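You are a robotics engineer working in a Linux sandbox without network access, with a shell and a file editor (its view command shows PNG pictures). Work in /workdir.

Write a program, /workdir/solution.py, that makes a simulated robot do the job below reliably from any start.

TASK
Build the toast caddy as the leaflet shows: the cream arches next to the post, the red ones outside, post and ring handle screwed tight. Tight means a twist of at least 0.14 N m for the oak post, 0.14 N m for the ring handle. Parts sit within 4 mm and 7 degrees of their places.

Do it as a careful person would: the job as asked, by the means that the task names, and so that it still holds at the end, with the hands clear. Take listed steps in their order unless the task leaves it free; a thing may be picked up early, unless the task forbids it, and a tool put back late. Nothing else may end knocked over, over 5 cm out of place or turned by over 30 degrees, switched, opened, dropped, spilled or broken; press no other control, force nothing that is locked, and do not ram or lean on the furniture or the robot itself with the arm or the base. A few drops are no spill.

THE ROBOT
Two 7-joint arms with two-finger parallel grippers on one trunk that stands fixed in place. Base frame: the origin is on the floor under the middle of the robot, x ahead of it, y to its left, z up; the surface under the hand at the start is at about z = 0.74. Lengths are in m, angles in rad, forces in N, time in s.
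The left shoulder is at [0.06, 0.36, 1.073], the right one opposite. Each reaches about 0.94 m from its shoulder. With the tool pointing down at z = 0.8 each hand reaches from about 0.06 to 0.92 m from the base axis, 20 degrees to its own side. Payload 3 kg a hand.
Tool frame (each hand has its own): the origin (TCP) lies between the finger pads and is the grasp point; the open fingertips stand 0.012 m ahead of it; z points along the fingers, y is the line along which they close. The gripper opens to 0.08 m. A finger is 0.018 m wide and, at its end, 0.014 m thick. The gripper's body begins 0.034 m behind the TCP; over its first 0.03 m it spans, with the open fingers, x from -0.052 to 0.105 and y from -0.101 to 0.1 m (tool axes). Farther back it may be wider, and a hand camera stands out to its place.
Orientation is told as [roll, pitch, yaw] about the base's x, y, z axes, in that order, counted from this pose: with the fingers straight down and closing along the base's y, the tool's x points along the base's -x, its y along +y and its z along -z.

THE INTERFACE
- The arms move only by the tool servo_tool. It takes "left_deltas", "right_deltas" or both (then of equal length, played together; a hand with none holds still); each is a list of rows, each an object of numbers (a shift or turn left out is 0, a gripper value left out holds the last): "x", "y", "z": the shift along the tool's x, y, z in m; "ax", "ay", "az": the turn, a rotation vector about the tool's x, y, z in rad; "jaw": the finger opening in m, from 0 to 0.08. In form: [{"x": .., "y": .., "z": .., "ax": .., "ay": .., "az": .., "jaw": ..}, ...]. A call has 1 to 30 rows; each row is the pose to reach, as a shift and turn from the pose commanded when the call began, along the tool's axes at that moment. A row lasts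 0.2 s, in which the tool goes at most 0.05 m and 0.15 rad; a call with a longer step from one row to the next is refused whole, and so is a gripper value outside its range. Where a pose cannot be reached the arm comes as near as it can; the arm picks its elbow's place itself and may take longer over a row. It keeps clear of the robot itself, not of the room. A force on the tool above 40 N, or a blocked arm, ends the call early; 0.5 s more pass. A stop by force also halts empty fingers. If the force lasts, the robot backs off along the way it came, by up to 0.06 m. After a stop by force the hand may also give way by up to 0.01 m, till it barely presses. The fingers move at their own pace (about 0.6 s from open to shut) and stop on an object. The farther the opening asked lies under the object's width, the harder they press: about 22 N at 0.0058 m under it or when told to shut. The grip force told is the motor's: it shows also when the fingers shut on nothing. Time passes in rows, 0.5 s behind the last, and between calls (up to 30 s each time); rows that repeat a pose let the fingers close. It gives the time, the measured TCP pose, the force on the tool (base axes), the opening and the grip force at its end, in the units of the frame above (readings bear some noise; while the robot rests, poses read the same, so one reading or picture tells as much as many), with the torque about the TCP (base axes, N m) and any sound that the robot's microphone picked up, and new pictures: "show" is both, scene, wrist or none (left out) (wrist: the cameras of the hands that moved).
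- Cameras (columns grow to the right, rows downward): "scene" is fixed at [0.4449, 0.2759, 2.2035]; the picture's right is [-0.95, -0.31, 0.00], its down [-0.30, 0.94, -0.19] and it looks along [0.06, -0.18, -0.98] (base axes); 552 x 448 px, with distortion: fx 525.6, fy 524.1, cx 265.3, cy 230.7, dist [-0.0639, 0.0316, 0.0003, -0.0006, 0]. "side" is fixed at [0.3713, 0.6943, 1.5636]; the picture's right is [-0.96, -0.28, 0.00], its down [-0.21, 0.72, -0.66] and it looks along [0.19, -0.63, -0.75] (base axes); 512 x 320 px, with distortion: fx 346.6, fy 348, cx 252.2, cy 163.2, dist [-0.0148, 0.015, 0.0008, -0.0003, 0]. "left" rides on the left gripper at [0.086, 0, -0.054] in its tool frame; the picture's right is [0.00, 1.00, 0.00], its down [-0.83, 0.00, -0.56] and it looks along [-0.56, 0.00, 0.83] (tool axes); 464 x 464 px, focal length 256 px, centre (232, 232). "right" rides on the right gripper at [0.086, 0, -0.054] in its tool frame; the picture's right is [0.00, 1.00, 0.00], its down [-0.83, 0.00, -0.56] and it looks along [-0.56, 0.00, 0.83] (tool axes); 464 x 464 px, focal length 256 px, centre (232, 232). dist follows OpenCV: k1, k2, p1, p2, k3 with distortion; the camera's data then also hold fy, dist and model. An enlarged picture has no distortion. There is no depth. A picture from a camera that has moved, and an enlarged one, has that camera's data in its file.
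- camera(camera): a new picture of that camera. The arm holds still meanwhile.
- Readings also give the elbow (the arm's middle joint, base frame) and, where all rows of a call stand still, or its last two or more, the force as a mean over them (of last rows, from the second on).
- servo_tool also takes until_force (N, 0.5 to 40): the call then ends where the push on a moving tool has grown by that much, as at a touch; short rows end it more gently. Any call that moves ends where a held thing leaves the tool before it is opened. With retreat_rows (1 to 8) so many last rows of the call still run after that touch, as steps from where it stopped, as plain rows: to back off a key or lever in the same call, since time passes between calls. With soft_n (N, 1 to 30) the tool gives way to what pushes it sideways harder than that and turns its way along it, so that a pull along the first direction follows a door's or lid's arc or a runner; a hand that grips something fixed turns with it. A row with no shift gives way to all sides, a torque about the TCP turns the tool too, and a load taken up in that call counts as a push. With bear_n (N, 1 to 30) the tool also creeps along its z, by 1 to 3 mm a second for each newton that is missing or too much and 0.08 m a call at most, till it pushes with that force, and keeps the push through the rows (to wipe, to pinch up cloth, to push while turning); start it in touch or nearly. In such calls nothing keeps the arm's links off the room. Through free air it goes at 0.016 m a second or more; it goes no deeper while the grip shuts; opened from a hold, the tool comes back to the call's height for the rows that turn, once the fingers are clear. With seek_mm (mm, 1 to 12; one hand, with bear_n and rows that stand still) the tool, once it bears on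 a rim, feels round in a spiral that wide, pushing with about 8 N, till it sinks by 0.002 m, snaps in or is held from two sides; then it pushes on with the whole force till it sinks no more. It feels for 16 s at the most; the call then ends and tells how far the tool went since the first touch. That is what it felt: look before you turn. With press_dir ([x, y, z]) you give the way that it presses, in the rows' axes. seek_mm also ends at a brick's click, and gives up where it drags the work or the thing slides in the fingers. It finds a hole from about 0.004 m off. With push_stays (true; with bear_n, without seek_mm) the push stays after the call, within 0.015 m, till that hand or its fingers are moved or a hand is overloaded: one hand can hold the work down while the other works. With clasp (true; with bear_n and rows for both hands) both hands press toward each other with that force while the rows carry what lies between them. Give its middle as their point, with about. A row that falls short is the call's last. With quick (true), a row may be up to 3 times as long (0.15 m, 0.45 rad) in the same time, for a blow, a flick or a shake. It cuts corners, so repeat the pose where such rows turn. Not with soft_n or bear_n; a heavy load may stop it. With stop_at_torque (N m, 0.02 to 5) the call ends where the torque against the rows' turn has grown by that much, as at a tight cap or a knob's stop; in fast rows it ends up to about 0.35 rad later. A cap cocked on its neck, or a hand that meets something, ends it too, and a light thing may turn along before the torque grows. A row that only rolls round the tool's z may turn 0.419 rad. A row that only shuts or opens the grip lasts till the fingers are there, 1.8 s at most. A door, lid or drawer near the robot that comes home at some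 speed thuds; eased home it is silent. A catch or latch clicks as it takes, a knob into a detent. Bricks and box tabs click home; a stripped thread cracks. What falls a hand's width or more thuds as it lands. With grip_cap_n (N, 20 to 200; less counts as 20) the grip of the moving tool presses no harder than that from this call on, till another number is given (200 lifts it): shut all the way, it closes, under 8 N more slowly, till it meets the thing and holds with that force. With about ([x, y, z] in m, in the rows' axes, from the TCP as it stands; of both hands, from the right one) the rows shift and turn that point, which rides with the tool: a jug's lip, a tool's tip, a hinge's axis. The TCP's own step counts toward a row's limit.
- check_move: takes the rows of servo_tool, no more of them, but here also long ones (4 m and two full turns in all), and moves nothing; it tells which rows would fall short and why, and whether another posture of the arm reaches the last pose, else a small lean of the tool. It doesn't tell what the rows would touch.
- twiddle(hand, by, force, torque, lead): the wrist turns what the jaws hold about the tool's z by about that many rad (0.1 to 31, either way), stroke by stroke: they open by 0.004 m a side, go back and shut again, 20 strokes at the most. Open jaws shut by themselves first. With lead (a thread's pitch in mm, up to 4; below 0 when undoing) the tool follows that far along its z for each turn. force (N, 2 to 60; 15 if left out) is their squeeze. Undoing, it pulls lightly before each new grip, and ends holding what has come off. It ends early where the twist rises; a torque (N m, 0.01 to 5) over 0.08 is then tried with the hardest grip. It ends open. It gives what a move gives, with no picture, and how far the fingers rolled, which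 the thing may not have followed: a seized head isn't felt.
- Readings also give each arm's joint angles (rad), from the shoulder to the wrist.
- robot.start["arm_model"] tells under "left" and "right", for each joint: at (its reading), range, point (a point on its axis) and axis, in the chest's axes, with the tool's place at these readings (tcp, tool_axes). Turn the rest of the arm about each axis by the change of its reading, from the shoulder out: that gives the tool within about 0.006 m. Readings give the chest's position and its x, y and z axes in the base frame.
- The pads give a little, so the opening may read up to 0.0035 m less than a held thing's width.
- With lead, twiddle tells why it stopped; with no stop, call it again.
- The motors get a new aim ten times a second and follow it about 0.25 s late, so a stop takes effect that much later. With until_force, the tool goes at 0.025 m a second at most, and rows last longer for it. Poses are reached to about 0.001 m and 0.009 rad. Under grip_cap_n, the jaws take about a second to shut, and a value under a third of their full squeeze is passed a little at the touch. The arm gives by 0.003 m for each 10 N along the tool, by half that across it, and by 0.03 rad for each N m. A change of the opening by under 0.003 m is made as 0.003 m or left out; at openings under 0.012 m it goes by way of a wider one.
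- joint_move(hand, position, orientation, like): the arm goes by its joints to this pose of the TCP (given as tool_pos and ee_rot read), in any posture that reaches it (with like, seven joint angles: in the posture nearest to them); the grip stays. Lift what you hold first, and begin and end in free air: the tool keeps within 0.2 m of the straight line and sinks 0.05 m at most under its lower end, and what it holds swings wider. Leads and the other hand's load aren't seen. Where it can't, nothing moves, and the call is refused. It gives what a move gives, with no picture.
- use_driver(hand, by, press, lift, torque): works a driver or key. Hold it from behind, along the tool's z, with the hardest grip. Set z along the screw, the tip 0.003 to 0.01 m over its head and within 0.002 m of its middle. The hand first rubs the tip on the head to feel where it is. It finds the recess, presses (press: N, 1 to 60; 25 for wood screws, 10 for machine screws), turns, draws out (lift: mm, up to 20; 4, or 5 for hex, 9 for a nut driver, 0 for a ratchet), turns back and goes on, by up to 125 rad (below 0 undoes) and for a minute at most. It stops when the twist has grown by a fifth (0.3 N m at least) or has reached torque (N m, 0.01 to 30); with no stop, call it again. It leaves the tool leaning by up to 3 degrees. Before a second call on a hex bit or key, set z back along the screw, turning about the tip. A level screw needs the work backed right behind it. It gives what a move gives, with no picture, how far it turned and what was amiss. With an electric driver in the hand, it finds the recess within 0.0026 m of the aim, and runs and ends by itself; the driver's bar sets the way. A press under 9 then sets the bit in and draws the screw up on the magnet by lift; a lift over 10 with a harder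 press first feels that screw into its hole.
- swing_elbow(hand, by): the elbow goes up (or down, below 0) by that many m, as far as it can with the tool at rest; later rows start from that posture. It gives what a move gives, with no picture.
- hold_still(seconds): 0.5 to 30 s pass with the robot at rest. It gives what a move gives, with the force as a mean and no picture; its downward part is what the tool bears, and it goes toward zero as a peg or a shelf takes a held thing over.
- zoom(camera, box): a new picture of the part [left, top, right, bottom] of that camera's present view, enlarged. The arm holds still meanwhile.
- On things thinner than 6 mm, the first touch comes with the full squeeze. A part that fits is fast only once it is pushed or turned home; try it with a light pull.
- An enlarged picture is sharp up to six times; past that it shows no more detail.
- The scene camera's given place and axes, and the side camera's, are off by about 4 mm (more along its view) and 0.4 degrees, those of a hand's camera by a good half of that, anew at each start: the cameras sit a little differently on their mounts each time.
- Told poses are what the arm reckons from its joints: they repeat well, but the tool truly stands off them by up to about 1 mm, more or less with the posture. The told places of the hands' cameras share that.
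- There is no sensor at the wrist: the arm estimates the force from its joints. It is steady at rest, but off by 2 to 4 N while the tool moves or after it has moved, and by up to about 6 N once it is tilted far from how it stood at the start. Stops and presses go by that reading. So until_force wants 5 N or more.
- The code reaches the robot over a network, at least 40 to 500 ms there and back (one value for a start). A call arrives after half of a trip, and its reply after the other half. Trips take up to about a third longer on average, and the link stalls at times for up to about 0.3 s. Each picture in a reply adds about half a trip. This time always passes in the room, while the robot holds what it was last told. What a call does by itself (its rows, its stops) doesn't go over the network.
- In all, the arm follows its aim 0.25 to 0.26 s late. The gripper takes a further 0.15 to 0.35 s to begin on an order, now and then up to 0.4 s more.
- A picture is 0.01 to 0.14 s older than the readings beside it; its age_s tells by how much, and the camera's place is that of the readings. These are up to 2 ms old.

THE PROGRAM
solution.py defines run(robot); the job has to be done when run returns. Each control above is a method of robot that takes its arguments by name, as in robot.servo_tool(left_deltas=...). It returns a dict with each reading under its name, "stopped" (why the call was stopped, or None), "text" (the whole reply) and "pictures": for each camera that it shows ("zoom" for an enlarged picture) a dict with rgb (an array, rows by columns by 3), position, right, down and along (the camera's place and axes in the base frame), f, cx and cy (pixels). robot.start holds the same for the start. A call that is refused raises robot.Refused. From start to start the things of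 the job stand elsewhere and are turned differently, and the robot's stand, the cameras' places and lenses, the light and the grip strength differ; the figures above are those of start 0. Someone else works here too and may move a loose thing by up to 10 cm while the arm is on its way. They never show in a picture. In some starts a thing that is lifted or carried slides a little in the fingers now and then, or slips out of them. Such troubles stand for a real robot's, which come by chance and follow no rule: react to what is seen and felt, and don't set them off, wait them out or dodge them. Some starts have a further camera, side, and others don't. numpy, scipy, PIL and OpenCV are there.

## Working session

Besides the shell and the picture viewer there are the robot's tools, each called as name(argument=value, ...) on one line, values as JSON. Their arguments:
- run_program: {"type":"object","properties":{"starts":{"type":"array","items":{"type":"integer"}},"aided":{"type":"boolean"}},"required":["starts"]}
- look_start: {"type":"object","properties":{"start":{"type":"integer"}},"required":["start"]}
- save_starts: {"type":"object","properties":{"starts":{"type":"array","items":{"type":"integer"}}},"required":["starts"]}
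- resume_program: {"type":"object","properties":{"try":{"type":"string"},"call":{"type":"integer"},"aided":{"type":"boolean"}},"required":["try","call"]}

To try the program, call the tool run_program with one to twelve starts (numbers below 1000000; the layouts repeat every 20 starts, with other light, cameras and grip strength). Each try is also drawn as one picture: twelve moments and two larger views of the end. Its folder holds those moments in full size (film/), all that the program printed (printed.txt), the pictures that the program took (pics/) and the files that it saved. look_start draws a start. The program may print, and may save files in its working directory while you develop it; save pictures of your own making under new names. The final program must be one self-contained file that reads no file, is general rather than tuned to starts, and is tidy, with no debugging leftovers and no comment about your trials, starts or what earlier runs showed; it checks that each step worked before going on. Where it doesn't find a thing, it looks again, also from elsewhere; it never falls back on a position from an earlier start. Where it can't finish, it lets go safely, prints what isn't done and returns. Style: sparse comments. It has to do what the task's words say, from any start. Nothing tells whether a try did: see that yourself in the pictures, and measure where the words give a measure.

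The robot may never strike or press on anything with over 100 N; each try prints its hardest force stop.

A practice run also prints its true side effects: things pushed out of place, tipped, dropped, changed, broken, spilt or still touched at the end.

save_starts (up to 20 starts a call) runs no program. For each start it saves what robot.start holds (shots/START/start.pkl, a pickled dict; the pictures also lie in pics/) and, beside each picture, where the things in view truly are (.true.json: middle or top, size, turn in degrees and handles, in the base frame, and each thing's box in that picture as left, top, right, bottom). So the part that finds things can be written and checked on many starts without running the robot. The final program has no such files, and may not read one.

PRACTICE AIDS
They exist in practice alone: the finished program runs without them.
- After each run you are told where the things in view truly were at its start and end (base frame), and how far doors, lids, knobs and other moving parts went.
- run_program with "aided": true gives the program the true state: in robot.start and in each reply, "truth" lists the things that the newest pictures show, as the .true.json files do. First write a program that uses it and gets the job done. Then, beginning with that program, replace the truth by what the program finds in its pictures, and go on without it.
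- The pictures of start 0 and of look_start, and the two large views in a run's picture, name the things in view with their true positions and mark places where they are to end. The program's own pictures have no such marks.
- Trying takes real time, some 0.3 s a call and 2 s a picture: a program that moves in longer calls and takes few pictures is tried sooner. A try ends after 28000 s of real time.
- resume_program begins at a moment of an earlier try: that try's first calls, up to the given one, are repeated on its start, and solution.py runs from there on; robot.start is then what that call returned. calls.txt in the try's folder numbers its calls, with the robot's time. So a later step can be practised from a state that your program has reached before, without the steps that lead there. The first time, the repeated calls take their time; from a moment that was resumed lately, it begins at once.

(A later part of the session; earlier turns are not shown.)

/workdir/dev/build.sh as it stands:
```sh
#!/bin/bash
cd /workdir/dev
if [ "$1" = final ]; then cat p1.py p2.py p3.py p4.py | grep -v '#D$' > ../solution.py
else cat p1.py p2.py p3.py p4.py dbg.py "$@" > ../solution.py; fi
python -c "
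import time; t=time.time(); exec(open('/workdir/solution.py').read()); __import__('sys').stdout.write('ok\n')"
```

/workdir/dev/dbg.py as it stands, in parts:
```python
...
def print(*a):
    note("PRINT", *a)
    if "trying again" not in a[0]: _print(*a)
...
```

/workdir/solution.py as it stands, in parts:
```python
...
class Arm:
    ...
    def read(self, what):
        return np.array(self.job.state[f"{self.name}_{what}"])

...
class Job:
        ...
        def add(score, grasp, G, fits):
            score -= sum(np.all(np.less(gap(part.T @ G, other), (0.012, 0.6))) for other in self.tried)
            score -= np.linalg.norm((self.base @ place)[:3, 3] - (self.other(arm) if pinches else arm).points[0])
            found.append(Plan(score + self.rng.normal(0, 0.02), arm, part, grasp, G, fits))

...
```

```bash
cd /workdir/dev; cat p3.py; mkdir -p bak26; cp p?.py bak26/; ./build.sh final; wc -l ../solution.py; awk 'length>125' ../solution.py; python - <<'E'
import ast,re,collections
src=open('/workdir/solution.py').read()
t=ast.parse(src)
words=collections.Counter(re.findall(r'[A-Za-z_][A-Za-z_0-9]*',src))
defs=set()
for n in ast.walk(t):
    if isinstance(n,(ast.FunctionDef,ast.ClassDef)): defs.add(n.name)
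    if isinstance(n,ast.Name) and isinstance(n.ctx,ast.Store): defs.add(n.id)
    if isinstance(n,ast.alias): defs.add((n.asname or n.name).split('.')[0])
    if isinstance(n,ast.Attribute) and isinstance(n.ctx,ast.Store): defs.add(n.attr)
print('once:',[d for d in defs if words[d]<2])
# unused locals
for f in ast.walk(t):
    if isinstance(f,ast.FunctionDef):
        st={n.id for n in ast.walk(f) if isinstance(n,ast.Name) and isinstance(n.ctx,ast.Store)}|{a.arg for a in f.args.args}
        ld={n.id for n in ast.walk(f) if isinstance(n,ast.Name) and isinstance(n.ctx,ast.Load)}
        u=st-ld-{'_','self'}
        if u: print(f.name,u)
import builtins
loads={n.id for n in ast.walk(t) if isinstance(n,ast.Name) and isinstance(n.ctx,ast.Load)}
args={a.arg for n in ast.walk(t) if isinstance(n,ast.arguments) for a in n.args+n.kwonlyargs+[x for x in (n.vararg,n.kwarg) if x]}
print('undefined:',loads-defs-args-set(dir(builtins))-{n.name for n in ast.walk(t) if isinstance(n,ast.ExceptHandler)})
E
grep -n "#" ../solution.py | cut -c1-150
```

```text
# ---------------------------------------------------------------- grasps and clearance

# A grasp is a tool pose in the part's frame. One without a cost only picks up: the other hand must take over.
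Grasp = namedtuple("Grasp", "pose width opening cost")
# A pinch is a place for the pads, to be reached from any side. Without a closing line, the part is round there.
Pinch = namedtuple("Pinch", "point closing width ease")
Plan = namedtuple("Plan", "score arm part grasp pick fits")
X, Y = np.eye(3)[:2]


def grip_pose(point, along, closing):
    return pose(point, np.c_[np.cross(closing, along), closing, along])


def grasps(point, along, closing, width, opening, *costs):
    """A grasp one way round, or with two costs both ways."""
    return [Grasp(grip_pose(point, along, way * closing), width, opening, cost) for way, cost in zip((1, -1), costs)]


def leaning(angle):
    return np.array([np.sin(angle), 0, np.cos(angle)])


def on_arch(height, angle):
    """The point of an arch's outer rim that faces this way."""
    t = np.arctan2(0.059 * np.sin(angle), 0.047 * np.cos(angle))
    return np.array([0.059 * np.sin(t), 0, height - 0.047 + 0.047 * np.cos(t)])


def arch_grasps(height):
    return [grasp for a, cost in ((0, 0.1), (0.3, 0.1), (0.45, 0), (0.6, 0.1))
            for grasp in grasps(on_arch(height, a) + 0.002 * leaning(a), -leaning(a), Y, 0.005, 0.018, cost, cost + 0.25)]


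def arch_pinches(height):
    angles = (-1.5, -1.1, -0.7, -0.35, 0, 0.35, 0.7, 1.1, 1.5)
    sites = [(on_arch(height, a) - 0.007 * leaning(a), leaning(a)) for a in angles]
    sites += [(np.array([x, 0, z]), X) for x in (-0.052, 0.052) for z in np.arange(0.009, height - 0.06, 0.02)]
    return [pinch for point, normal in sites for pinch in (Pinch(point, normal, 0.014, 0), Pinch(point, Y, 0.005, 0.2))]


POT_GRASPS = (grasps(0.034 * UP, -UP, Y, 0.052, 0.07, 0) + grasps(0.038 * UP, -UP, Y, 0.052, 0.062, 0.2)
              + grasps(0.034 * UP, -leaning(0.35), Y, 0.052, 0.066, 0.5, 0.5))
GRASPS = {TALL: arch_grasps(0.095), LOW: arch_grasps(0.074), BUTTER: POT_GRASPS, JAM: POT_GRASPS,
          TRAY: [grasp for x, lean, cost in ((0, 0, 0), (0.015, 0, 0.1), (0.015, 0.3, 0.25), (-0.015, 0.3, 0.3))
                 for grasp in grasps((x, 0, 0.017 + 0.005 * lean), -leaning(lean), Y, 0.046, 0.06, cost, cost)],
          POST: grasps(0.102 * UP, -UP, Y, 0.025, 0.045, 0),
          RING: grasps(0.06 * UP, -UP, Y, 0.0075, 0.024, 0) + grasps(0.04 * UP, -UP, X, 0.052, 0.072, 0.6)}

POT_PINCHES = [Pinch(z * UP, None, 0.052, -20 * z) for z in (0.006, 0.02, 0.033)]
PINCHES = {TALL: arch_pinches(0.095), LOW: arch_pinches(0.074), BUTTER: POT_PINCHES, JAM: POT_PINCHES,
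           TRAY: [Pinch((x, 0, 0.0075), Y, 0.046, -10 * abs(x)) for x in (-0.026, -0.013, 0, 0.013, 0.026)]
           + [Pinch((0, y, 0.0075), X, 0.074, -10 * abs(y)) for y in (-0.01, 0, 0.01)]
           + [Pinch((0, y, 0.0075), UP, 0.015, -1) for y in (-0.018, 0.018)],
           POST: [Pinch(z * UP, None, 0.025, -10 * abs(z - 0.045)) for z in np.linspace(0.006, 0.106, 9)],
           RING: [Pinch(z * UP, None, 0.025, 70 * (z - 0.007)) for z in (0.002, 0.007)]
           + [Pinch(0.04 * UP, leaning(a), 0.052, -0.7) for a in (0.97, 1.57, 2.17)]
           + [Pinch(0.04 * UP + 0.022 * leaning(a), closing, 0.0075, -1.2)
              for a in np.linspace(-2, 2, 9) for closing in (leaning(a), Y)]}


def pinch_grasps(part):
    """Grasps from above for a part as it lies, drawn back so far that the fingertips clear the floor; each with its ease."""
    up, floor = part.T[2, :3], part.floor - part.T[2, 3]
    rounds = [apply(rz(np.arctan2(up[1], up[0]) + k * np.pi / 8), Y) for k in range(8)]
    for point, line, width, ease in PINCHES[part.kind]:
        opening = min(width + 0.014, 0.08)
        ends = box((-0.009, 0.009), (-opening / 2 - 0.014, opening / 2 + 0.014), (0.012,))
        for closing in (way * c for c in (rounds if line is None else [line]) for way in (1, -1) if abs(c @ up) < 0.65):
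            for lean in (0, -0.25, 0.25, -0.5, 0.5, -0.8, 0.8):
                along = turn(lean * closing) @ unit(closing * (closing @ up) - up)
                tips = apply(grip_pose(point, along, closing), ends)
                back = np.clip((floor + 0.003 - (tips @ up).min()) / -(along @ up), 0, 0.008)
                grasp = Grasp(grip_pose(point - back * along, along, closing), width, opening, None)
                yield grasp, ease - 0.7 * abs(lean) - abs(closing @ up)


# How high over its place a part first meets something, how high at most it may be let go, and the step in feeling for it.
ENTRY = {TALL: (0.018, 0.013, 0.00065), LOW: (0.018, 0.013, 0.00065), TRAY: (0.013, 0.002, 0.0009),
         BUTTER: (0.008, 0.0055, 0.0012), JAM: (0.008, 0.0055, 0.0012),
         POST: (0.012, 0.006, 0.0008), RING: (0.012, 0.006, 0.0008)}
RACK = [box((s * 0.039, s * 0.065), (-0.025, 0.025), (0, 0.018)) for s in (1, -1)]
SHUT = box((-0.009, 0.009), (-0.0155, 0.0155), (-0.034, 0.012))
CLOUDS = {"base": cloud(BASE_PIECES + POT_RINGS + STUD, 0.005), "rack": cloud(RACK, 0.004),
          "leaflet": cloud(LEAFLET, 0.012, 30000)}


def hand_pieces(width):
    return finger_pieces(width) + PALM


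def distance(points, pieces):
    """From the nearest point to the pieces' bounding boxes; below zero inside."""
    low, high = np.array([p.min(0) for p in pieces]), np.array([p.max(0) for p in pieces])
    points = points[np.all((points > low.min(0) - 0.03) & (points < high.max(0) + 0.03), axis=1)]
    d = np.maximum(low - points[:, None], points[:, None] - high)
    return np.min(np.linalg.norm(np.maximum(d, 0), axis=2) + np.minimum(d.max(2), 0), initial=0.03)


def clearance(points, T, width, floor=TABLE):
    """Room round the fingers, and round the rest of the hand."""
    local = apply(inv(T), points)
    fingers = [box((-0.009, 0.009), (s * width / 2, s * (width / 2 + thick)), z) for s in (1, -1)
               for thick, z in ((0.014, (0.012, -0.009)), (0.018, (-0.009, -0.015)), (0.025, (-0.015, -0.036)))]
    tips, body = (apply(T, np.concatenate(pieces))[:, 2].min() - floor for pieces in (fingers, PALM))
    return min(distance(local, fingers), tips + 0.002), min(distance(local, PALM), body - 0.012)


def rating(arm, points, poses, width, floor=TABLE):
    """How good it is to have the hand at these poses; None if they are blocked or out of reach."""
    if poses[0][2, 2] > -0.55:
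        return None
    fingers = body = 1.0
    for T in poses:
        fingers, body = np.minimum((fingers, body), clearance(points, T, width, floor))
        if fingers < -0.0025 or body < 0.002:
            return None
    margin = arm.solve(poses[0])[1]
    if margin < -0.3:
        return None
    room = min(fingers, 0.005) * 150 + min(fingers, 0) * 300 + min(body, 0.016) * 70
    return room + min(margin, 0.4) * 2 - 0.3 * poses[0][2, 2]


def apart(a, b):
    """Room between two sets of spheres."""
    return (np.linalg.norm(a[0][:, None] - b[0], axis=2) - a[1][:, None] - b[1]).min()


def raised(T, z):
    return shift(z=max(0, z - T[2, 3])) @ T


def pieces_near(parts, around):
    return [piece for part in parts if np.linalg.norm(part.centre - around) < 0.3 for piece in part.pieces]


class Part:
    """A part with its pose; known is false from the first touch until it has been seen at rest again."""

    def __init__(self, kind, T):
        self.kind, self.T, self.origin = kind, T, T
        self.known, self.upset, self.tight = True, False, False
        self.turned, self.twists = 0.0, []

    @property
    def centre(self):
        return apply(self.T, self.kind.centre)

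    @property
    def points(self):
        return apply(self.T, self.kind.cloud)

    @property
    def pieces(self):
        return moved(self.kind.pieces, self.T)

    @property
    def floor(self):
        return max(self.points[:, 2].min(), TABLE - 0.002)


ok
1891 ../solution.py
once: ['run']
undefined: set()
27:# ---------------------------------------------------------------- geometry
101:# ---------------------------------------------------------------- arms
253:# ---------------------------------------------------------------- shapes, as lists of convex pieces
354:# The base's frame lies on the table under the stud, x along the base.
393:# ---------------------------------------------------------------- pictures
395:# Ranges of log(red / green) and log(green / blue), with the softness of their borders.
908:# ---------------------------------------------------------------- grasps and clearance
910:# A grasp is a tool pose in the part's frame. One without a cost only picks up: the other hand must take over.
912:# A pinch is a place for the pads, to be reached from any side. Without a closing line, the part is round there.
985:# How high over its place a part first meets something, how high at most it may be let go, and the step in feeling for it.
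1070:# ---------------------------------------------------------------- the job
1101:    # ---- what stands where
1123:    # ---- moving
1168:    # ---- looking
1327:    # ---- choosing grasps
1473:    # ---- picking up and putting down
1522:            # An arch that leans would wedge in its slot and lift the rack.
1619:    # ---- fitting
1675:            # Coming in from the side, the fingers push a leaning neighbour away instead of landing on it.
1721:                # Unless it is pressed onto the table, the bare base turns along.
1792:    # ---- the whole
```

```bash
cd /workdir; cp solution.py dev/bak26/solution_final.py; md5sum solution.py
```

```text
fe8b37fdfb29faa0b03d274eb5145617  solution.py
```

run_program(starts=[72,73,74,75,76,77,78,79,80,81,82,83])

```text
start 72: the program ran to its end; ended at 1097 s after 644 calls; force stops 0; side effects: none; picture: runs/027_start72/film.png
truly, at the start (base frame, m): toast caddy base middle [0.596, -0.004, 0.755], turned 160.0 degrees; tall arch middle [0.532, 0.401, 0.795], turned -90.0 degrees; tall arch middle [0.532, 0.331, 0.795], turned -90.0 degrees; low arch middle [0.532, 0.436, 0.785], turned -90.0 degrees; low arch middle [0.532, 0.366, 0.785], turned -90.0 degrees; tall arch middle [0.551, -0.226, 0.795], turned -96.0 degrees; tall arch middle [0.547, -0.261, 0.795], turned -96.0 degrees; low arch middle [0.554, -0.191, 0.785], turned -96.0 degrees; low arch middle [0.543, -0.295, 0.785], turned -96.0 degrees; crumb tray middle [0.632, 0.213, 0.747], turned -143.0 degrees; butter pot middle [0.752, 0.265, 0.76], turned -163.0 degrees; crumb tray middle [0.69, -0.207, 0.755], turned 129.0 degrees; jam pot middle [0.693, -0.307, 0.768], turned 64.0 degrees; oak post middle [0.642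, 0.479, 0.81], turned -90.0 degrees; ring handle middle [0.643, -0.38, 0.757], turned -178.0 degrees; teal drying board middle [0.621, -0.271, 0.753], turned -96.0 degrees
truly, at the end (base frame, m): toast caddy base middle [0.596, -0.004, 0.755], turned 160.0 degrees; tall arch middle [0.538, 0.017, 0.8], turned -20.0 degrees; tall arch middle [0.558, 0.009, 0.8], turned -20.0 degrees; low arch middle [0.517, 0.024, 0.789], turned -20.0 degrees; low arch middle [0.497, 0.032, 0.789], turned -20.0 degrees; tall arch middle [0.652, -0.024, 0.8], turned 160.0 degrees; tall arch middle [0.634, -0.018, 0.8], turned 160.0 degrees; low arch middle [0.696, -0.04, 0.789], turned 160.0 degrees; low arch middle [0.676, -0.033, 0.789], turned 160.0 degrees; crumb tray middle [0.666, -0.029, 0.759], turned -20.0 degrees; butter pot middle [0.453, 0.048, 0.772], turned 172.0 degrees; crumb tray middle [0.528, 0.02, 0.759], turned -20.0 degrees; jam pot middle [0.74, -0.057, 0.772], turned 129.0 degrees; oak post middle [0.596, -0.004, 0.82], turned 38.0 degrees; ring handle middle [0.596, -0.004, 0.903], turned -19.0 degrees; teal drying board middle [0.607, 0.405, 0.753], turned -90.0 degrees
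the crumb tray does not go in; trying again
the jam pot is not where it was; trying again
row 1 steps farther than a row can; nothing moved; trying again
The toast caddy is built.

start 73: the program ran to its end; ended at 1377 s after 644 calls; force stops 0; side effects: none; picture: runs/027_start73/film.png
truly, at the start (base frame, m): toast caddy base middle [0.566, 0.003, 0.755], turned -77.0 degrees; tall arch middle [0.42, 0.322, 0.795], turned -90.0 degrees; tall arch middle [0.42, 0.252, 0.795], turned -90.0 degrees; low arch middle [0.42, 0.357, 0.785], turned -90.0 degrees; low arch middle [0.42, 0.287, 0.785], turned -90.0 degrees; tall arch middle [0.42, -0.287, 0.795], turned -90.0 degrees; tall arch middle [0.42, -0.322, 0.795], turned -90.0 degrees; low arch middle [0.42, -0.252, 0.785], turned -90.0 degrees; low arch middle [0.42, -0.357, 0.785], turned -90.0 degrees; crumb tray middle [0.55, 0.322, 0.755], turned -74.0 degrees; butter pot middle [0.627, 0.445, 0.765], turned -55.0 degrees; crumb tray middle [0.577, -0.269, 0.755], turned -52.0 degrees; jam pot middle [0.556, -0.366, 0.768], turned -93.0 degrees; oak post middle [0.53, 0.4, 0.81], turned -90.0 degrees; ring handle middle [0.46, -0.461, 0.751], turned 27.0 degrees; teal drying board middle [0.495, 0.325, 0.753], turned -90.0 degrees
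truly, at the end (base frame, m): toast caddy base middle [0.567, 0.002, 0.755], turned -78.0 degrees; tall arch middle [0.559, 0.038, 0.8], turned -78.0 degrees; tall arch middle [0.554, 0.059, 0.8], turned -78.0 degrees; low arch middle [0.59, -0.102, 0.789], turned -78.0 degrees; low arch middle [0.549, 0.082, 0.789], turned -78.0 degrees; tall arch middle [0.575, -0.038, 0.8], turned 102.0 degrees; tall arch middle [0.58, -0.056, 0.8], turned 102.0 degrees; low arch middle [0.585, -0.081, 0.789], turned 102.0 degrees; low arch middle [0.544, 0.105, 0.789], turned 102.0 degrees; crumb tray middle [0.552, 0.072, 0.759], turned 102.0 degrees; butter pot middle [0.534, 0.15, 0.772], turned 125.0 degrees; crumb tray middle [0.582, -0.07, 0.759], turned -78.0 degrees; jam pot middle [0.6, -0.147, 0.772], turned 150.0 degrees; oak post middle [0.567, 0.002, 0.82], turned -38.0 degrees; ring handle middle [0.567, 0.002, 0.903], turned 103.0 degrees; teal drying board middle [0.495, -0.325, 0.753], turned -90.0 degrees
the oak post slipped out of the fingers; trying again
the crumb tray slipped out of the fingers; trying again
The toast caddy is built.

start 74: the program ran to its end; ended at 1019 s after 565 calls; force stops 0; side effects: none; picture: runs/027_start74/film.png
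truly, at the start (base frame, m): toast caddy base middle [0.546, -0.095, 0.755], turned -102.0 degrees; tall arch middle [0.42, 0.233, 0.795], turned -87.0 degrees; tall arch middle [0.423, 0.163, 0.795], turned -87.0 degrees; low arch middle [0.418, 0.268, 0.785], turned -87.0 degrees; low arch middle [0.422, 0.198, 0.785], turned -87.0 degrees; tall arch middle [0.42, -0.387, 0.795], turned -90.0 degrees; tall arch middle [0.42, -0.422, 0.795], turned -90.0 degrees; low arch middle [0.42, -0.352, 0.785], turned -90.0 degrees; low arch middle [0.42, -0.457, 0.785], turned -90.0 degrees; crumb tray middle [0.62, 0.204, 0.755], turned 148.0 degrees; butter pot middle [0.594, 0.307, 0.768], turned 34.0 degrees; crumb tray middle [0.594, -0.354, 0.755], turned 161.0 degrees; jam pot middle [0.601, -0.445, 0.768], turned 83.0 degrees; oak post middle [0.526, 0.316, 0.81], turned -87.0 degrees; ring handle middle [0.484, -0.592, 0.749], turned 148.0 degrees; teal drying board middle [0.495, 0.24, 0.753], turned -87.0 degrees
truly, at the end (base frame, m): toast caddy base middle [0.548, -0.099, 0.755], turned -103.0 degrees; tall arch middle [0.535, -0.161, 0.8], turned 77.0 degrees; tall arch middle [0.557, -0.06, 0.799], turned 77.0 degrees; low arch middle [0.53, -0.181, 0.789], turned 77.0 degrees; low arch middle [0.525, -0.203, 0.789], turned 77.0 degrees; tall arch middle [0.539, -0.138, 0.8], turned -103.0 degrees; tall arch middle [0.561, -0.041, 0.8], turned -103.0 degrees; low arch middle [0.572, 0.004, 0.789], turned -103.0 degrees; low arch middle [0.567, -0.017, 0.789], turned -103.0 degrees; crumb tray middle [0.565, -0.028, 0.759], turned 78.0 degrees; butter pot middle [0.582, 0.049, 0.772], turned 78.0 degrees; crumb tray middle [0.533, -0.17, 0.759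], turned -103.0 degrees; jam pot middle [0.514, -0.248, 0.772], turned 66.0 degrees; oak post middle [0.548, -0.099, 0.82], turned -163.0 degrees; ring handle middle [0.548, -0.099, 0.903], turned 77.0 degrees; teal drying board middle [0.495, -0.425, 0.753], turned -90.0 degrees
the jam pot slipped out of the fingers; trying again
The toast caddy is built.

start 75: the program ran to its end; ended at 1149 s after 540 calls; force stops 0; side effects: none; picture: runs/027_start75/film.png
truly, at the start (base frame, m): toast caddy base middle [0.569, 0.091, 0.755], turned -90.0 degrees; tall arch middle [0.471, 0.425, 0.795], turned -89.0 degrees; tall arch middle [0.473, 0.355, 0.795], turned -89.0 degrees; low arch middle [0.471, 0.46, 0.785], turned -89.0 degrees; low arch middle [0.472, 0.39, 0.785], turned -89.0 degrees; tall arch middle [0.484, -0.183, 0.795], turned -90.0 degrees; tall arch middle [0.483, -0.218, 0.795], turned -90.0 degrees; low arch middle [0.484, -0.148, 0.785], turned -90.0 degrees; low arch middle [0.483, -0.253, 0.785], turned -90.0 degrees; crumb tray middle [0.594, 0.338, 0.755], turned 169.0 degrees; butter pot middle [0.686, 0.442, 0.768], turned 30.0 degrees; crumb tray middle [0.64, -0.152, 0.755], turned 150.0 degrees; jam pot middle [0.635, -0.254, 0.768], turned 177.0 degrees; oak post middle [0.58, 0.505, 0.81], turned -89.0 degrees; ring handle middle [0.52, -0.332, 0.752], turned 174.0 degrees; teal drying board middle [0.558, -0.221, 0.753], turned -90.0 degrees
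truly, at the end (base frame, m): toast caddy base middle [0.57, 0.09, 0.755], turned -90.0 degrees; tall arch middle [0.57, 0.053, 0.8], turned 90.0 degrees; tall arch middle [0.57, 0.031, 0.8], turned 90.0 degrees; low arch middle [0.57, 0.172, 0.789], turned -90.0 degrees; low arch middle [0.569, 0.008, 0.789], turned -90.0 degrees; tall arch middle [0.57, 0.128, 0.8], turned 90.0 degrees; tall arch middle [0.571, 0.15, 0.8], turned 90.0 degrees; low arch middle [0.569, -0.016, 0.789], turned -90.0 degrees; low arch middle [0.57, 0.196, 0.789], turned 89.0 degrees; crumb tray middle [0.571, 0.163, 0.759], turned -90.0 degrees; butter pot middle [0.57, 0.242, 0.772], turned -107.0 degrees; crumb tray middle [0.569, 0.018, 0.759], turned -90.0 degrees; jam pot middle [0.569, -0.062, 0.772], turned -131.0 degrees; oak post middle [0.57, 0.09, 0.82], turned 15.0 degrees; ring handle middle [0.57, 0.09, 0.903], turned -90.0 degrees; teal drying board middle [0.546, 0.429, 0.753], turned -89.0 degrees
The toast caddy is built.

start 76: the program ran to its end; ended at 1217 s after 637 calls; force stops 0; side effects: none; picture: runs/027_start76/film.png
truly, at the start (base frame, m): toast caddy base middle [0.547, -0.103, 0.755], turned -113.0 degrees; tall arch middle [0.473, 0.241, 0.795], turned -94.0 degrees; tall arch middle [0.468, 0.171, 0.795], turned -94.0 degrees; low arch middle [0.476, 0.275, 0.785], turned -94.0 degrees; low arch middle [0.47, 0.206, 0.785], turned -94.0 degrees; tall arch middle [0.47, -0.387, 0.795], turned -90.0 degrees; tall arch middle [0.47, -0.422, 0.795], turned -90.0 degrees; low arch middle [0.47, -0.352, 0.785], turned -90.0 degrees; low arch middle [0.47, -0.457, 0.785], turned -90.0 degrees; crumb tray middle [0.61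, 0.218, 0.755], turned -116.0 degrees; butter pot middle [0.689, 0.18, 0.768], turned 62.0 degrees; crumb tray middle [0.6, -0.38, 0.755], turned -90.0 degrees; jam pot middle [0.66, -0.47, 0.768], turned -90.0 degrees; oak post middle [0.589, 0.31, 0.81], turned -94.0 degrees; ring handle middle [0.529, -0.561, 0.749], turned -94.0 degrees; teal drying board middle [0.548, 0.238, 0.753], turned -94.0 degrees
truly, at the end (base frame, m): toast caddy base middle [0.549, -0.105, 0.755], turned -115.0 degrees; tall arch middle [0.534, -0.139, 0.8], turned 65.0 degrees; tall arch middle [0.525, -0.159, 0.8], turned 65.0 degrees; low arch middle [0.505, -0.201, 0.789], turned 65.0 degrees; low arch middle [0.594, -0.008, 0.789], turned 65.0 degrees; tall arch middle [0.575, -0.048, 0.8], turned -115.0 degrees; tall arch middle [0.566, -0.068, 0.8], turned -115.0 degrees; low arch middle [0.516, -0.179, 0.789], turned -115.0 degrees; low arch middle [0.584, -0.028, 0.789], turned -115.0 degrees; crumb tray middle [0.52, -0.171, 0.759], turned 65.0 degrees; butter pot middle [0.613, 0.034, 0.772], turned -24.0 degrees; crumb tray middle [0.58, -0.039, 0.759], turned 65.0 degrees; jam pot middle [0.486, -0.243, 0.772], turned 167.0 degrees; oak post middle [0.549, -0.105, 0.82], turned -87.0 degrees; ring handle middle [0.549, -0.105, 0.903], turned -117.0 degrees; teal drying board middle [0.545, -0.425, 0.753], turned -90.0 degrees
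the crumb tray is not where it was; trying again
the jam pot slipped out of the fingers; trying again
The toast caddy is built.

start 77: the program ran to its end; ended at 1252 s after 603 calls; force stops 0; side effects: none; picture: runs/027_start77/film.png
truly, at the start (base frame, m): toast caddy base middle [0.655, 0.119, 0.755], turned 4.0 degrees; tall arch middle [0.569, 0.35, 0.795], turned -81.0 degrees; tall arch middle [0.58, 0.281, 0.795], turned -81.0 degrees; low arch middle [0.563, 0.385, 0.785], turned -81.0 degrees; low arch middle [0.574, 0.316, 0.785], turned -81.0 degrees; tall arch middle [0.57, -0.237, 0.795], turned -90.0 degrees; tall arch middle [0.57, -0.272, 0.795], turned -90.0 degrees; low arch middle [0.57, -0.202, 0.785], turned -90.0 degrees; low arch middle [0.57, -0.307, 0.785], turned -90.0 degrees; crumb tray middle [0.737, 0.33, 0.755], turned -81.0 degrees; butter pot middle [0.58, 0.475, 0.765], turned -168.0 degrees; crumb tray middle [0.531, -0.141, 0.752], turned -23.0 degrees; jam pot middle [0.76, -0.32, 0.768], turned -90.0 degrees; oak post middle [0.665, 0.445, 0.81], turned -81.0 degrees; ring handle middle [0.655, -0.356, 0.757], turned -135.0 degrees; teal drying board middle [0.642, 0.365, 0.753], turned -81.0 degrees
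truly, at the end (base frame, m): toast caddy base middle [0.629, 0.118, 0.755], turned 3.0 degrees; tall arch middle [0.669, 0.12, 0.8], turned 3.0 degrees; tall arch middle [0.689, 0.121, 0.8], turned 3.0 degrees; low arch middle [0.735, 0.124, 0.789], turned -177.0 degrees; low arch middle [0.713, 0.123, 0.789], turned 4.0 degrees; tall arch middle [0.589, 0.116, 0.8], turned -177.0 degrees; tall arch middle [0.57, 0.115, 0.8], turned -177.0 degrees; low arch middle [0.547, 0.114, 0.789], turned -177.0 degrees; low arch middle [0.523, 0.112, 0.789], turned -177.0 degrees; crumb tray middle [0.703, 0.122, 0.759], turned -176.0 degrees; butter pot middle [0.782, 0.128, 0.772], turned 159.0 degrees; crumb tray middle [0.557, 0.114, 0.759], turned 3.0 degrees; jam pot middle [0.477, 0.109, 0.772], turned -126.0 degrees; oak post middle [0.629, 0.118, 0.82], turned 91.0 degrees; ring handle middle [0.629, 0.118, 0.903], turned 3.0 degrees; teal drying board middle [0.642, 0.365, 0.753], turned -81.0 degrees
the red arch slipped out of the fingers; trying again
the left hand was stopped; trying again
The toast caddy is built.

start 78: the program ran to its end; ended at 1111 s after 612 calls; force stops 0; side effects: none; picture: runs/027_start78/film.png
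truly, at the start (base frame, m): toast caddy base middle [0.597, -0.013, 0.755], turned 166.0 degrees; tall arch middle [0.52, 0.272, 0.795], turned -90.0 degrees; tall arch middle [0.52, 0.202, 0.795], turned -90.0 degrees; low arch middle [0.52, 0.307, 0.785], turned -90.0 degrees; low arch middle [0.52, 0.237, 0.785], turned -90.0 degrees; tall arch middle [0.505, -0.296, 0.795], turned -81.0 degrees; tall arch middle [0.51, -0.331, 0.795], turned -81.0 degrees; low arch middle [0.499, -0.262, 0.785], turned -81.0 degrees; low arch middle [0.516, -0.366, 0.785], turned -81.0 degrees; crumb tray middle [0.724, 0.193, 0.755], turned -170.0 degrees; butter pot middle [0.735, 0.341, 0.768], turned -14.0 degrees; crumb tray middle [0.611, -0.261, 0.755], turned -50.0 degrees; jam pot middle [0.689, -0.352, 0.768], turned 113.0 degrees; oak post middle [0.63, 0.35, 0.81], turned -90.0 degrees; ring handle middle [0.525, -0.509, 0.749], turned 107.0 degrees; teal drying board middle [0.585, -0.322, 0.753], turned -81.0 degrees
truly, at the end (base frame, m): toast caddy base middle [0.597, -0.013, 0.755], turned 166.0 degrees; tall arch middle [0.657, -0.029, 0.8], turned -14.0 degrees; tall arch middle [0.539, 0.002, 0.8], turned -14.0 degrees; low arch middle [0.494, 0.013, 0.789], turned -14.0 degrees; low arch middle [0.699, -0.04, 0.789], turned -14.0 degrees; tall arch middle [0.561, -0.003, 0.8], turned 166.0 degrees; tall arch middle [0.635, -0.023, 0.8], turned 166.0 degrees; low arch middle [0.678, -0.034, 0.789], turned 166.0 degrees; low arch middle [0.517, 0.007, 0.789], turned 166.0 degrees; crumb tray middle [0.668, -0.031, 0.759], turned 165.0 degrees; butter pot middle [0.449, 0.025, 0.772], turned -51.0 degrees; crumb tray middle [0.526, 0.005, 0.759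], turned 166.0 degrees; jam pot middle [0.745, -0.051, 0.772], turned -47.0 degrees; oak post middle [0.597, -0.013, 0.82], turned -179.0 degrees; ring handle middle [0.597, -0.013, 0.903], turned 166.0 degrees; teal drying board middle [0.585, -0.322, 0.753], turned -81.0 degrees
the crumb tray slipped out of the fingers; trying again
the fingers met something on the way to the ring handle; trying again
The toast caddy is built.

start 79: the program ran to its end; ended at 1014 s after 581 calls; force stops 0; side effects: none; picture: runs/027_start79/film.png
truly, at the start (base frame, m): toast caddy base middle [0.598, -0.044, 0.755], turned -113.0 degrees; tall arch middle [0.518, 0.286, 0.795], turned -91.0 degrees; tall arch middle [0.517, 0.216, 0.795], turned -91.0 degrees; low arch middle [0.518, 0.321, 0.785], turned -91.0 degrees; low arch middle [0.517, 0.251, 0.785], turned -91.0 degrees; tall arch middle [0.52, -0.337, 0.795], turned -90.0 degrees; tall arch middle [0.52, -0.372, 0.795], turned -90.0 degrees; low arch middle [0.52, -0.302, 0.785], turned -90.0 degrees; low arch middle [0.52, -0.407, 0.785], turned -90.0 degrees; crumb tray middle [0.633, 0.282, 0.755], turned -109.0 degrees; butter pot middle [0.759, 0.256, 0.766], turned 162.0 degrees; crumb tray middle [0.709, -0.315, 0.755], turned -59.0 degrees; jam pot middle [0.71, -0.42, 0.768], turned -90.0 degrees; oak post middle [0.629, 0.362, 0.81], turned -91.0 degrees; ring handle middle [0.539, -0.487, 0.754], turned 36.0 degrees; teal drying board middle [0.593, 0.288, 0.753], turned -91.0 degrees
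truly, at the end (base frame, m): toast caddy base middle [0.597, -0.043, 0.755], turned -114.0 degrees; tall arch middle [0.573, -0.097, 0.8], turned 66.0 degrees; tall arch middle [0.623, 0.015, 0.8], turned 66.0 degrees; low arch middle [0.63, 0.034, 0.789], turned 66.0 degrees; low arch middle [0.64, 0.054, 0.789], turned 66.0 degrees; tall arch middle [0.614, -0.005, 0.8], turned -114.0 degrees; tall arch middle [0.581, -0.08, 0.8], turned -114.0 degrees; low arch middle [0.564, -0.12, 0.789], turned -114.0 degrees; low arch middle [0.554, -0.14, 0.789], turned -114.0 degrees; crumb tray middle [0.568, -0.11, 0.759], turned 67.0 degrees; butter pot middle [0.658, 0.097, 0.772], turned 116.0 degrees; crumb tray middle [0.626, 0.023, 0.761], turned -114.0 degrees; jam pot middle [0.536, -0.183, 0.772], turned 32.0 degrees; oak post middle [0.597, -0.043, 0.82], turned 7.0 degrees; ring handle middle [0.597, -0.043, 0.903], turned -113.0 degrees; teal drying board middle [0.595, -0.375, 0.753], turned -90.0 degrees
the crumb tray is not where it was; trying again
The toast caddy is built.

start 80: the program ran to its end; ended at 984 s after 565 calls; force stops 0; side effects: none; picture: runs/027_start80/film.png
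truly, at the start (base frame, m): toast caddy base middle [0.606, -0.022, 0.755], turned 12.0 degrees; tall arch middle [0.537, 0.334, 0.795], turned -90.0 degrees; tall arch middle [0.537, 0.264, 0.795], turned -90.0 degrees; low arch middle [0.537, 0.369, 0.785], turned -90.0 degrees; low arch middle [0.537, 0.299, 0.785], turned -90.0 degrees; tall arch middle [0.517, -0.287, 0.795], turned -88.0 degrees; tall arch middle [0.518, -0.322, 0.795], turned -88.0 degrees; low arch middle [0.516, -0.252, 0.785], turned -88.0 degrees; low arch middle [0.52, -0.357, 0.785], turned -88.0 degrees; crumb tray middle [0.683, 0.172, 0.747], turned -29.0 degrees; butter pot middle [0.716, 0.437, 0.768], turned -101.0 degrees; crumb tray middle [0.635, -0.213, 0.755], turned 123.0 degrees; jam pot middle [0.71, -0.362, 0.768], turned -88.0 degrees; oak post middle [0.647, 0.412, 0.81], turned -90.0 degrees; ring handle middle [0.664, -0.439, 0.752], turned 178.0 degrees; teal drying board middle [0.594, -0.322, 0.753], turned -88.0 degrees
truly, at the end (base frame, m): toast caddy base middle [0.587, -0.027, 0.755], turned 12.0 degrees; tall arch middle [0.528, -0.04, 0.8], turned 12.0 degrees; tall arch middle [0.623, -0.02, 0.8], turned 12.0 degrees; low arch middle [0.483, -0.049, 0.789], turned 12.0 degrees; low arch middle [0.506, -0.045, 0.789], turned 12.0 degrees; tall arch middle [0.545, -0.036, 0.8], turned -168.0 degrees; tall arch middle [0.645, -0.014, 0.8], turned -168.0 degrees; low arch middle [0.669, -0.01, 0.789], turned -168.0 degrees; low arch middle [0.69, -0.004, 0.789], turned -168.0 degrees; crumb tray middle [0.658, -0.012, 0.759], turned -168.0 degrees; butter pot middle [0.736, 0.004, 0.772], turned 169.0 degrees; crumb tray middle [0.515, -0.042,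 0.759], turned 12.0 degrees; jam pot middle [0.438, -0.06, 0.772], turned -50.0 degrees; oak post middle [0.587, -0.027, 0.82], turned 71.0 degrees; ring handle middle [0.587, -0.027, 0.903], turned -168.0 degrees; teal drying board middle [0.594, -0.322, 0.753], turned -88.0 degrees
The toast caddy is built.

start 81: the program ran to its end; ended at 1014 s after 533 calls; force stops 0; side effects: none; picture: runs/027_start81/film.png
truly, at the start (base frame, m): toast caddy base middle [0.552, -0.03, 0.755], turned 107.0 degrees; tall arch middle [0.47, 0.302, 0.795], turned -92.0 degrees; tall arch middle [0.467, 0.232, 0.795], turned -92.0 degrees; low arch middle [0.472, 0.337, 0.785], turned -92.0 degrees; low arch middle [0.469, 0.267, 0.785], turned -92.0 degrees; tall arch middle [0.47, -0.337, 0.795], turned -90.0 degrees; tall arch middle [0.47, -0.372, 0.795], turned -90.0 degrees; low arch middle [0.47, -0.302, 0.785], turned -90.0 degrees; low arch middle [0.47, -0.407, 0.785], turned -90.0 degrees; crumb tray middle [0.664, 0.301, 0.755], turned -20.0 degrees; butter pot middle [0.402, 0.387, 0.768], turned -171.0 degrees; crumb tray middle [0.634, -0.332, 0.755], turned -111.0 degrees; jam pot middle [0.66, -0.42, 0.768], turned -90.0 degrees; oak post middle [0.583, 0.375, 0.81], turned -92.0 degrees; ring handle middle [0.638, -0.491, 0.754], turned -33.0 degrees; teal drying board middle [0.545, 0.301, 0.753], turned -92.0 degrees
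truly, at the end (base frame, m): toast caddy base middle [0.551, -0.031, 0.755], turned 107.0 degrees; tall arch middle [0.567, -0.088, 0.8], turned -73.0 degrees; tall arch middle [0.561, -0.067, 0.8], turned -73.0 degrees; low arch middle [0.574, -0.111, 0.789], turned -73.0 degrees; low arch middle [0.581, -0.132, 0.789], turned -73.0 degrees; tall arch middle [0.533, 0.026, 0.8], turned 107.0 degrees; tall arch middle [0.539, 0.005, 0.8], turned 107.0 degrees; low arch middle [0.52, 0.071, 0.789], turned 106.0 degrees; low arch middle [0.526, 0.05, 0.789], turned 107.0 degrees; crumb tray middle [0.529, 0.04, 0.759], turned -74.0 degrees; butter pot middle [0.506, 0.116, 0.772], turned -51.0 degrees; crumb tray middle [0.571, -0.101, 0.759], turned -73.0 degrees; jam pot middle [0.594, -0.176, 0.772], turned -48.0 degrees; oak post middle [0.551, -0.031, 0.82], turned 10.0 degrees; ring handle middle [0.551, -0.031, 0.903], turned 107.0 degrees; teal drying board middle [0.545, -0.375, 0.753], turned -90.0 degrees
The toast caddy is built.

start 82: the program ran to its end; ended at 1103 s after 611 calls; force stops 0; side effects: none; picture: runs/027_start82/film.png
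truly, at the start (base frame, m): toast caddy base middle [0.644, 0.06, 0.755], turned -103.0 degrees; tall arch middle [0.525, 0.386, 0.795], turned -85.0 degrees; tall arch middle [0.532, 0.316, 0.795], turned -85.0 degrees; low arch middle [0.522, 0.421, 0.785], turned -85.0 degrees; low arch middle [0.529, 0.351, 0.785], turned -85.0 degrees; tall arch middle [0.52, -0.237, 0.795], turned -90.0 degrees; tall arch middle [0.52, -0.272, 0.795], turned -90.0 degrees; low arch middle [0.52, -0.202, 0.785], turned -90.0 degrees; low arch middle [0.52, -0.307, 0.785], turned -90.0 degrees; crumb tray middle [0.659, 0.356, 0.755], turned -85.0 degrees; butter pot middle [0.756, 0.353, 0.768], turned 19.0 degrees; crumb tray middle [0.658, -0.214, 0.755], turned -151.0 degrees; jam pot middle [0.71, -0.32, 0.768], turned -90.0 degrees; oak post middle [0.627, 0.474, 0.81], turned -85.0 degrees; ring handle middle [0.61, -0.358, 0.757], turned -111.0 degrees; teal drying board middle [0.595, -0.275, 0.753], turned -90.0 degrees
truly, at the end (base frame, m): toast caddy base middle [0.645, 0.06, 0.755], turned -103.0 degrees; tall arch middle [0.66, 0.121, 0.8], turned 77.0 degrees; tall arch middle [0.655, 0.099, 0.8], turned 77.0 degrees; low arch middle [0.664, 0.142, 0.789], turned 77.0 degrees; low arch middle [0.67, 0.163, 0.789], turned 77.0 degrees; tall arch middle [0.631, 0.003, 0.8], turned -103.0 degrees; tall arch middle [0.636, 0.024, 0.8], turned -103.0 degrees; low arch middle [0.626, -0.021, 0.789], turned -103.0 degrees; low arch middle [0.621, -0.043, 0.789], turned -103.0 degrees; crumb tray middle [0.628, -0.012, 0.759], turned 76.0 degrees; butter pot middle [0.68, 0.209, 0.772], turned 48.0 degrees; crumb tray middle [0.662, 0.131, 0.759], turned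 -104.0 degrees; jam pot middle [0.609, -0.088, 0.772], turned 19.0 degrees; oak post middle [0.645, 0.06, 0.82], turned 22.0 degrees; ring handle middle [0.645, 0.06, 0.903], turned 77.0 degrees; teal drying board middle [0.6, 0.396, 0.753], turned -85.0 degrees
the crumb tray does not go in; trying again
The toast caddy is built.

start 83: the program ran to its end; ended at 931 s after 552 calls; force stops 0; side effects: none; picture: runs/027_start83/film.png
truly, at the start (base frame, m): toast caddy base middle [0.55, 0.057, 0.755], turned 82.0 degrees; tall arch middle [0.366, 0.376, 0.795], turned -91.0 degrees; tall arch middle [0.365, 0.306, 0.795], turned -91.0 degrees; low arch middle [0.367, 0.411, 0.785], turned -91.0 degrees; low arch middle [0.366, 0.341, 0.785], turned -91.0 degrees; tall arch middle [0.37, -0.237, 0.795], turned -90.0 degrees; tall arch middle [0.37, -0.272, 0.795], turned -90.0 degrees; low arch middle [0.37, -0.202, 0.785], turned -90.0 degrees; low arch middle [0.37, -0.307, 0.785], turned -90.0 degrees; crumb tray middle [0.478, 0.336, 0.755], turned -123.0 degrees; butter pot middle [0.578, 0.466, 0.768], turned 31.0 degrees; crumb tray middle [0.522, -0.242, 0.755], turned -16.0 degrees; jam pot middle [0.56, -0.32, 0.768], turned -90.0 degrees; oak post middle [0.478, 0.452, 0.81], turned -91.0 degrees; ring handle middle [0.452, -0.428, 0.749], turned 146.0 degrees; teal drying board middle [0.445, -0.275, 0.753], turned -90.0 degrees
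truly, at the end (base frame, m): toast caddy base middle [0.55, 0.057, 0.755], turned 82.0 degrees; tall arch middle [0.556, 0.094, 0.8], turned -98.0 degrees; tall arch middle [0.558, 0.116, 0.8], turned -98.0 degrees; low arch middle [0.565, 0.162, 0.789], turned -98.0 degrees; low arch middle [0.562, 0.141, 0.789], turned -98.0 degrees; tall arch middle [0.545, 0.017, 0.8], turned -98.0 degrees; tall arch middle [0.542, -0.002, 0.8], turned -98.0 degrees; low arch middle [0.538, -0.024, 0.789], turned -98.0 degrees; low arch middle [0.535, -0.048, 0.789], turned -99.0 degrees; crumb tray middle [0.561, 0.128, 0.759], turned -98.0 degrees; butter pot middle [0.573, 0.208, 0.772], turned 51.0 degrees; crumb tray middle [0.54, -0.015, 0.759], turned -98.0 degrees; jam pot middle [0.527, -0.094, 0.772], turned -175.0 degrees; oak post middle [0.55, 0.057, 0.82], turned -122.0 degrees; ring handle middle [0.55, 0.057, 0.903], turned -98.0 degrees; teal drying board middle [0.441, 0.377, 0.753], turned -91.0 degrees
The toast caddy is built.
```

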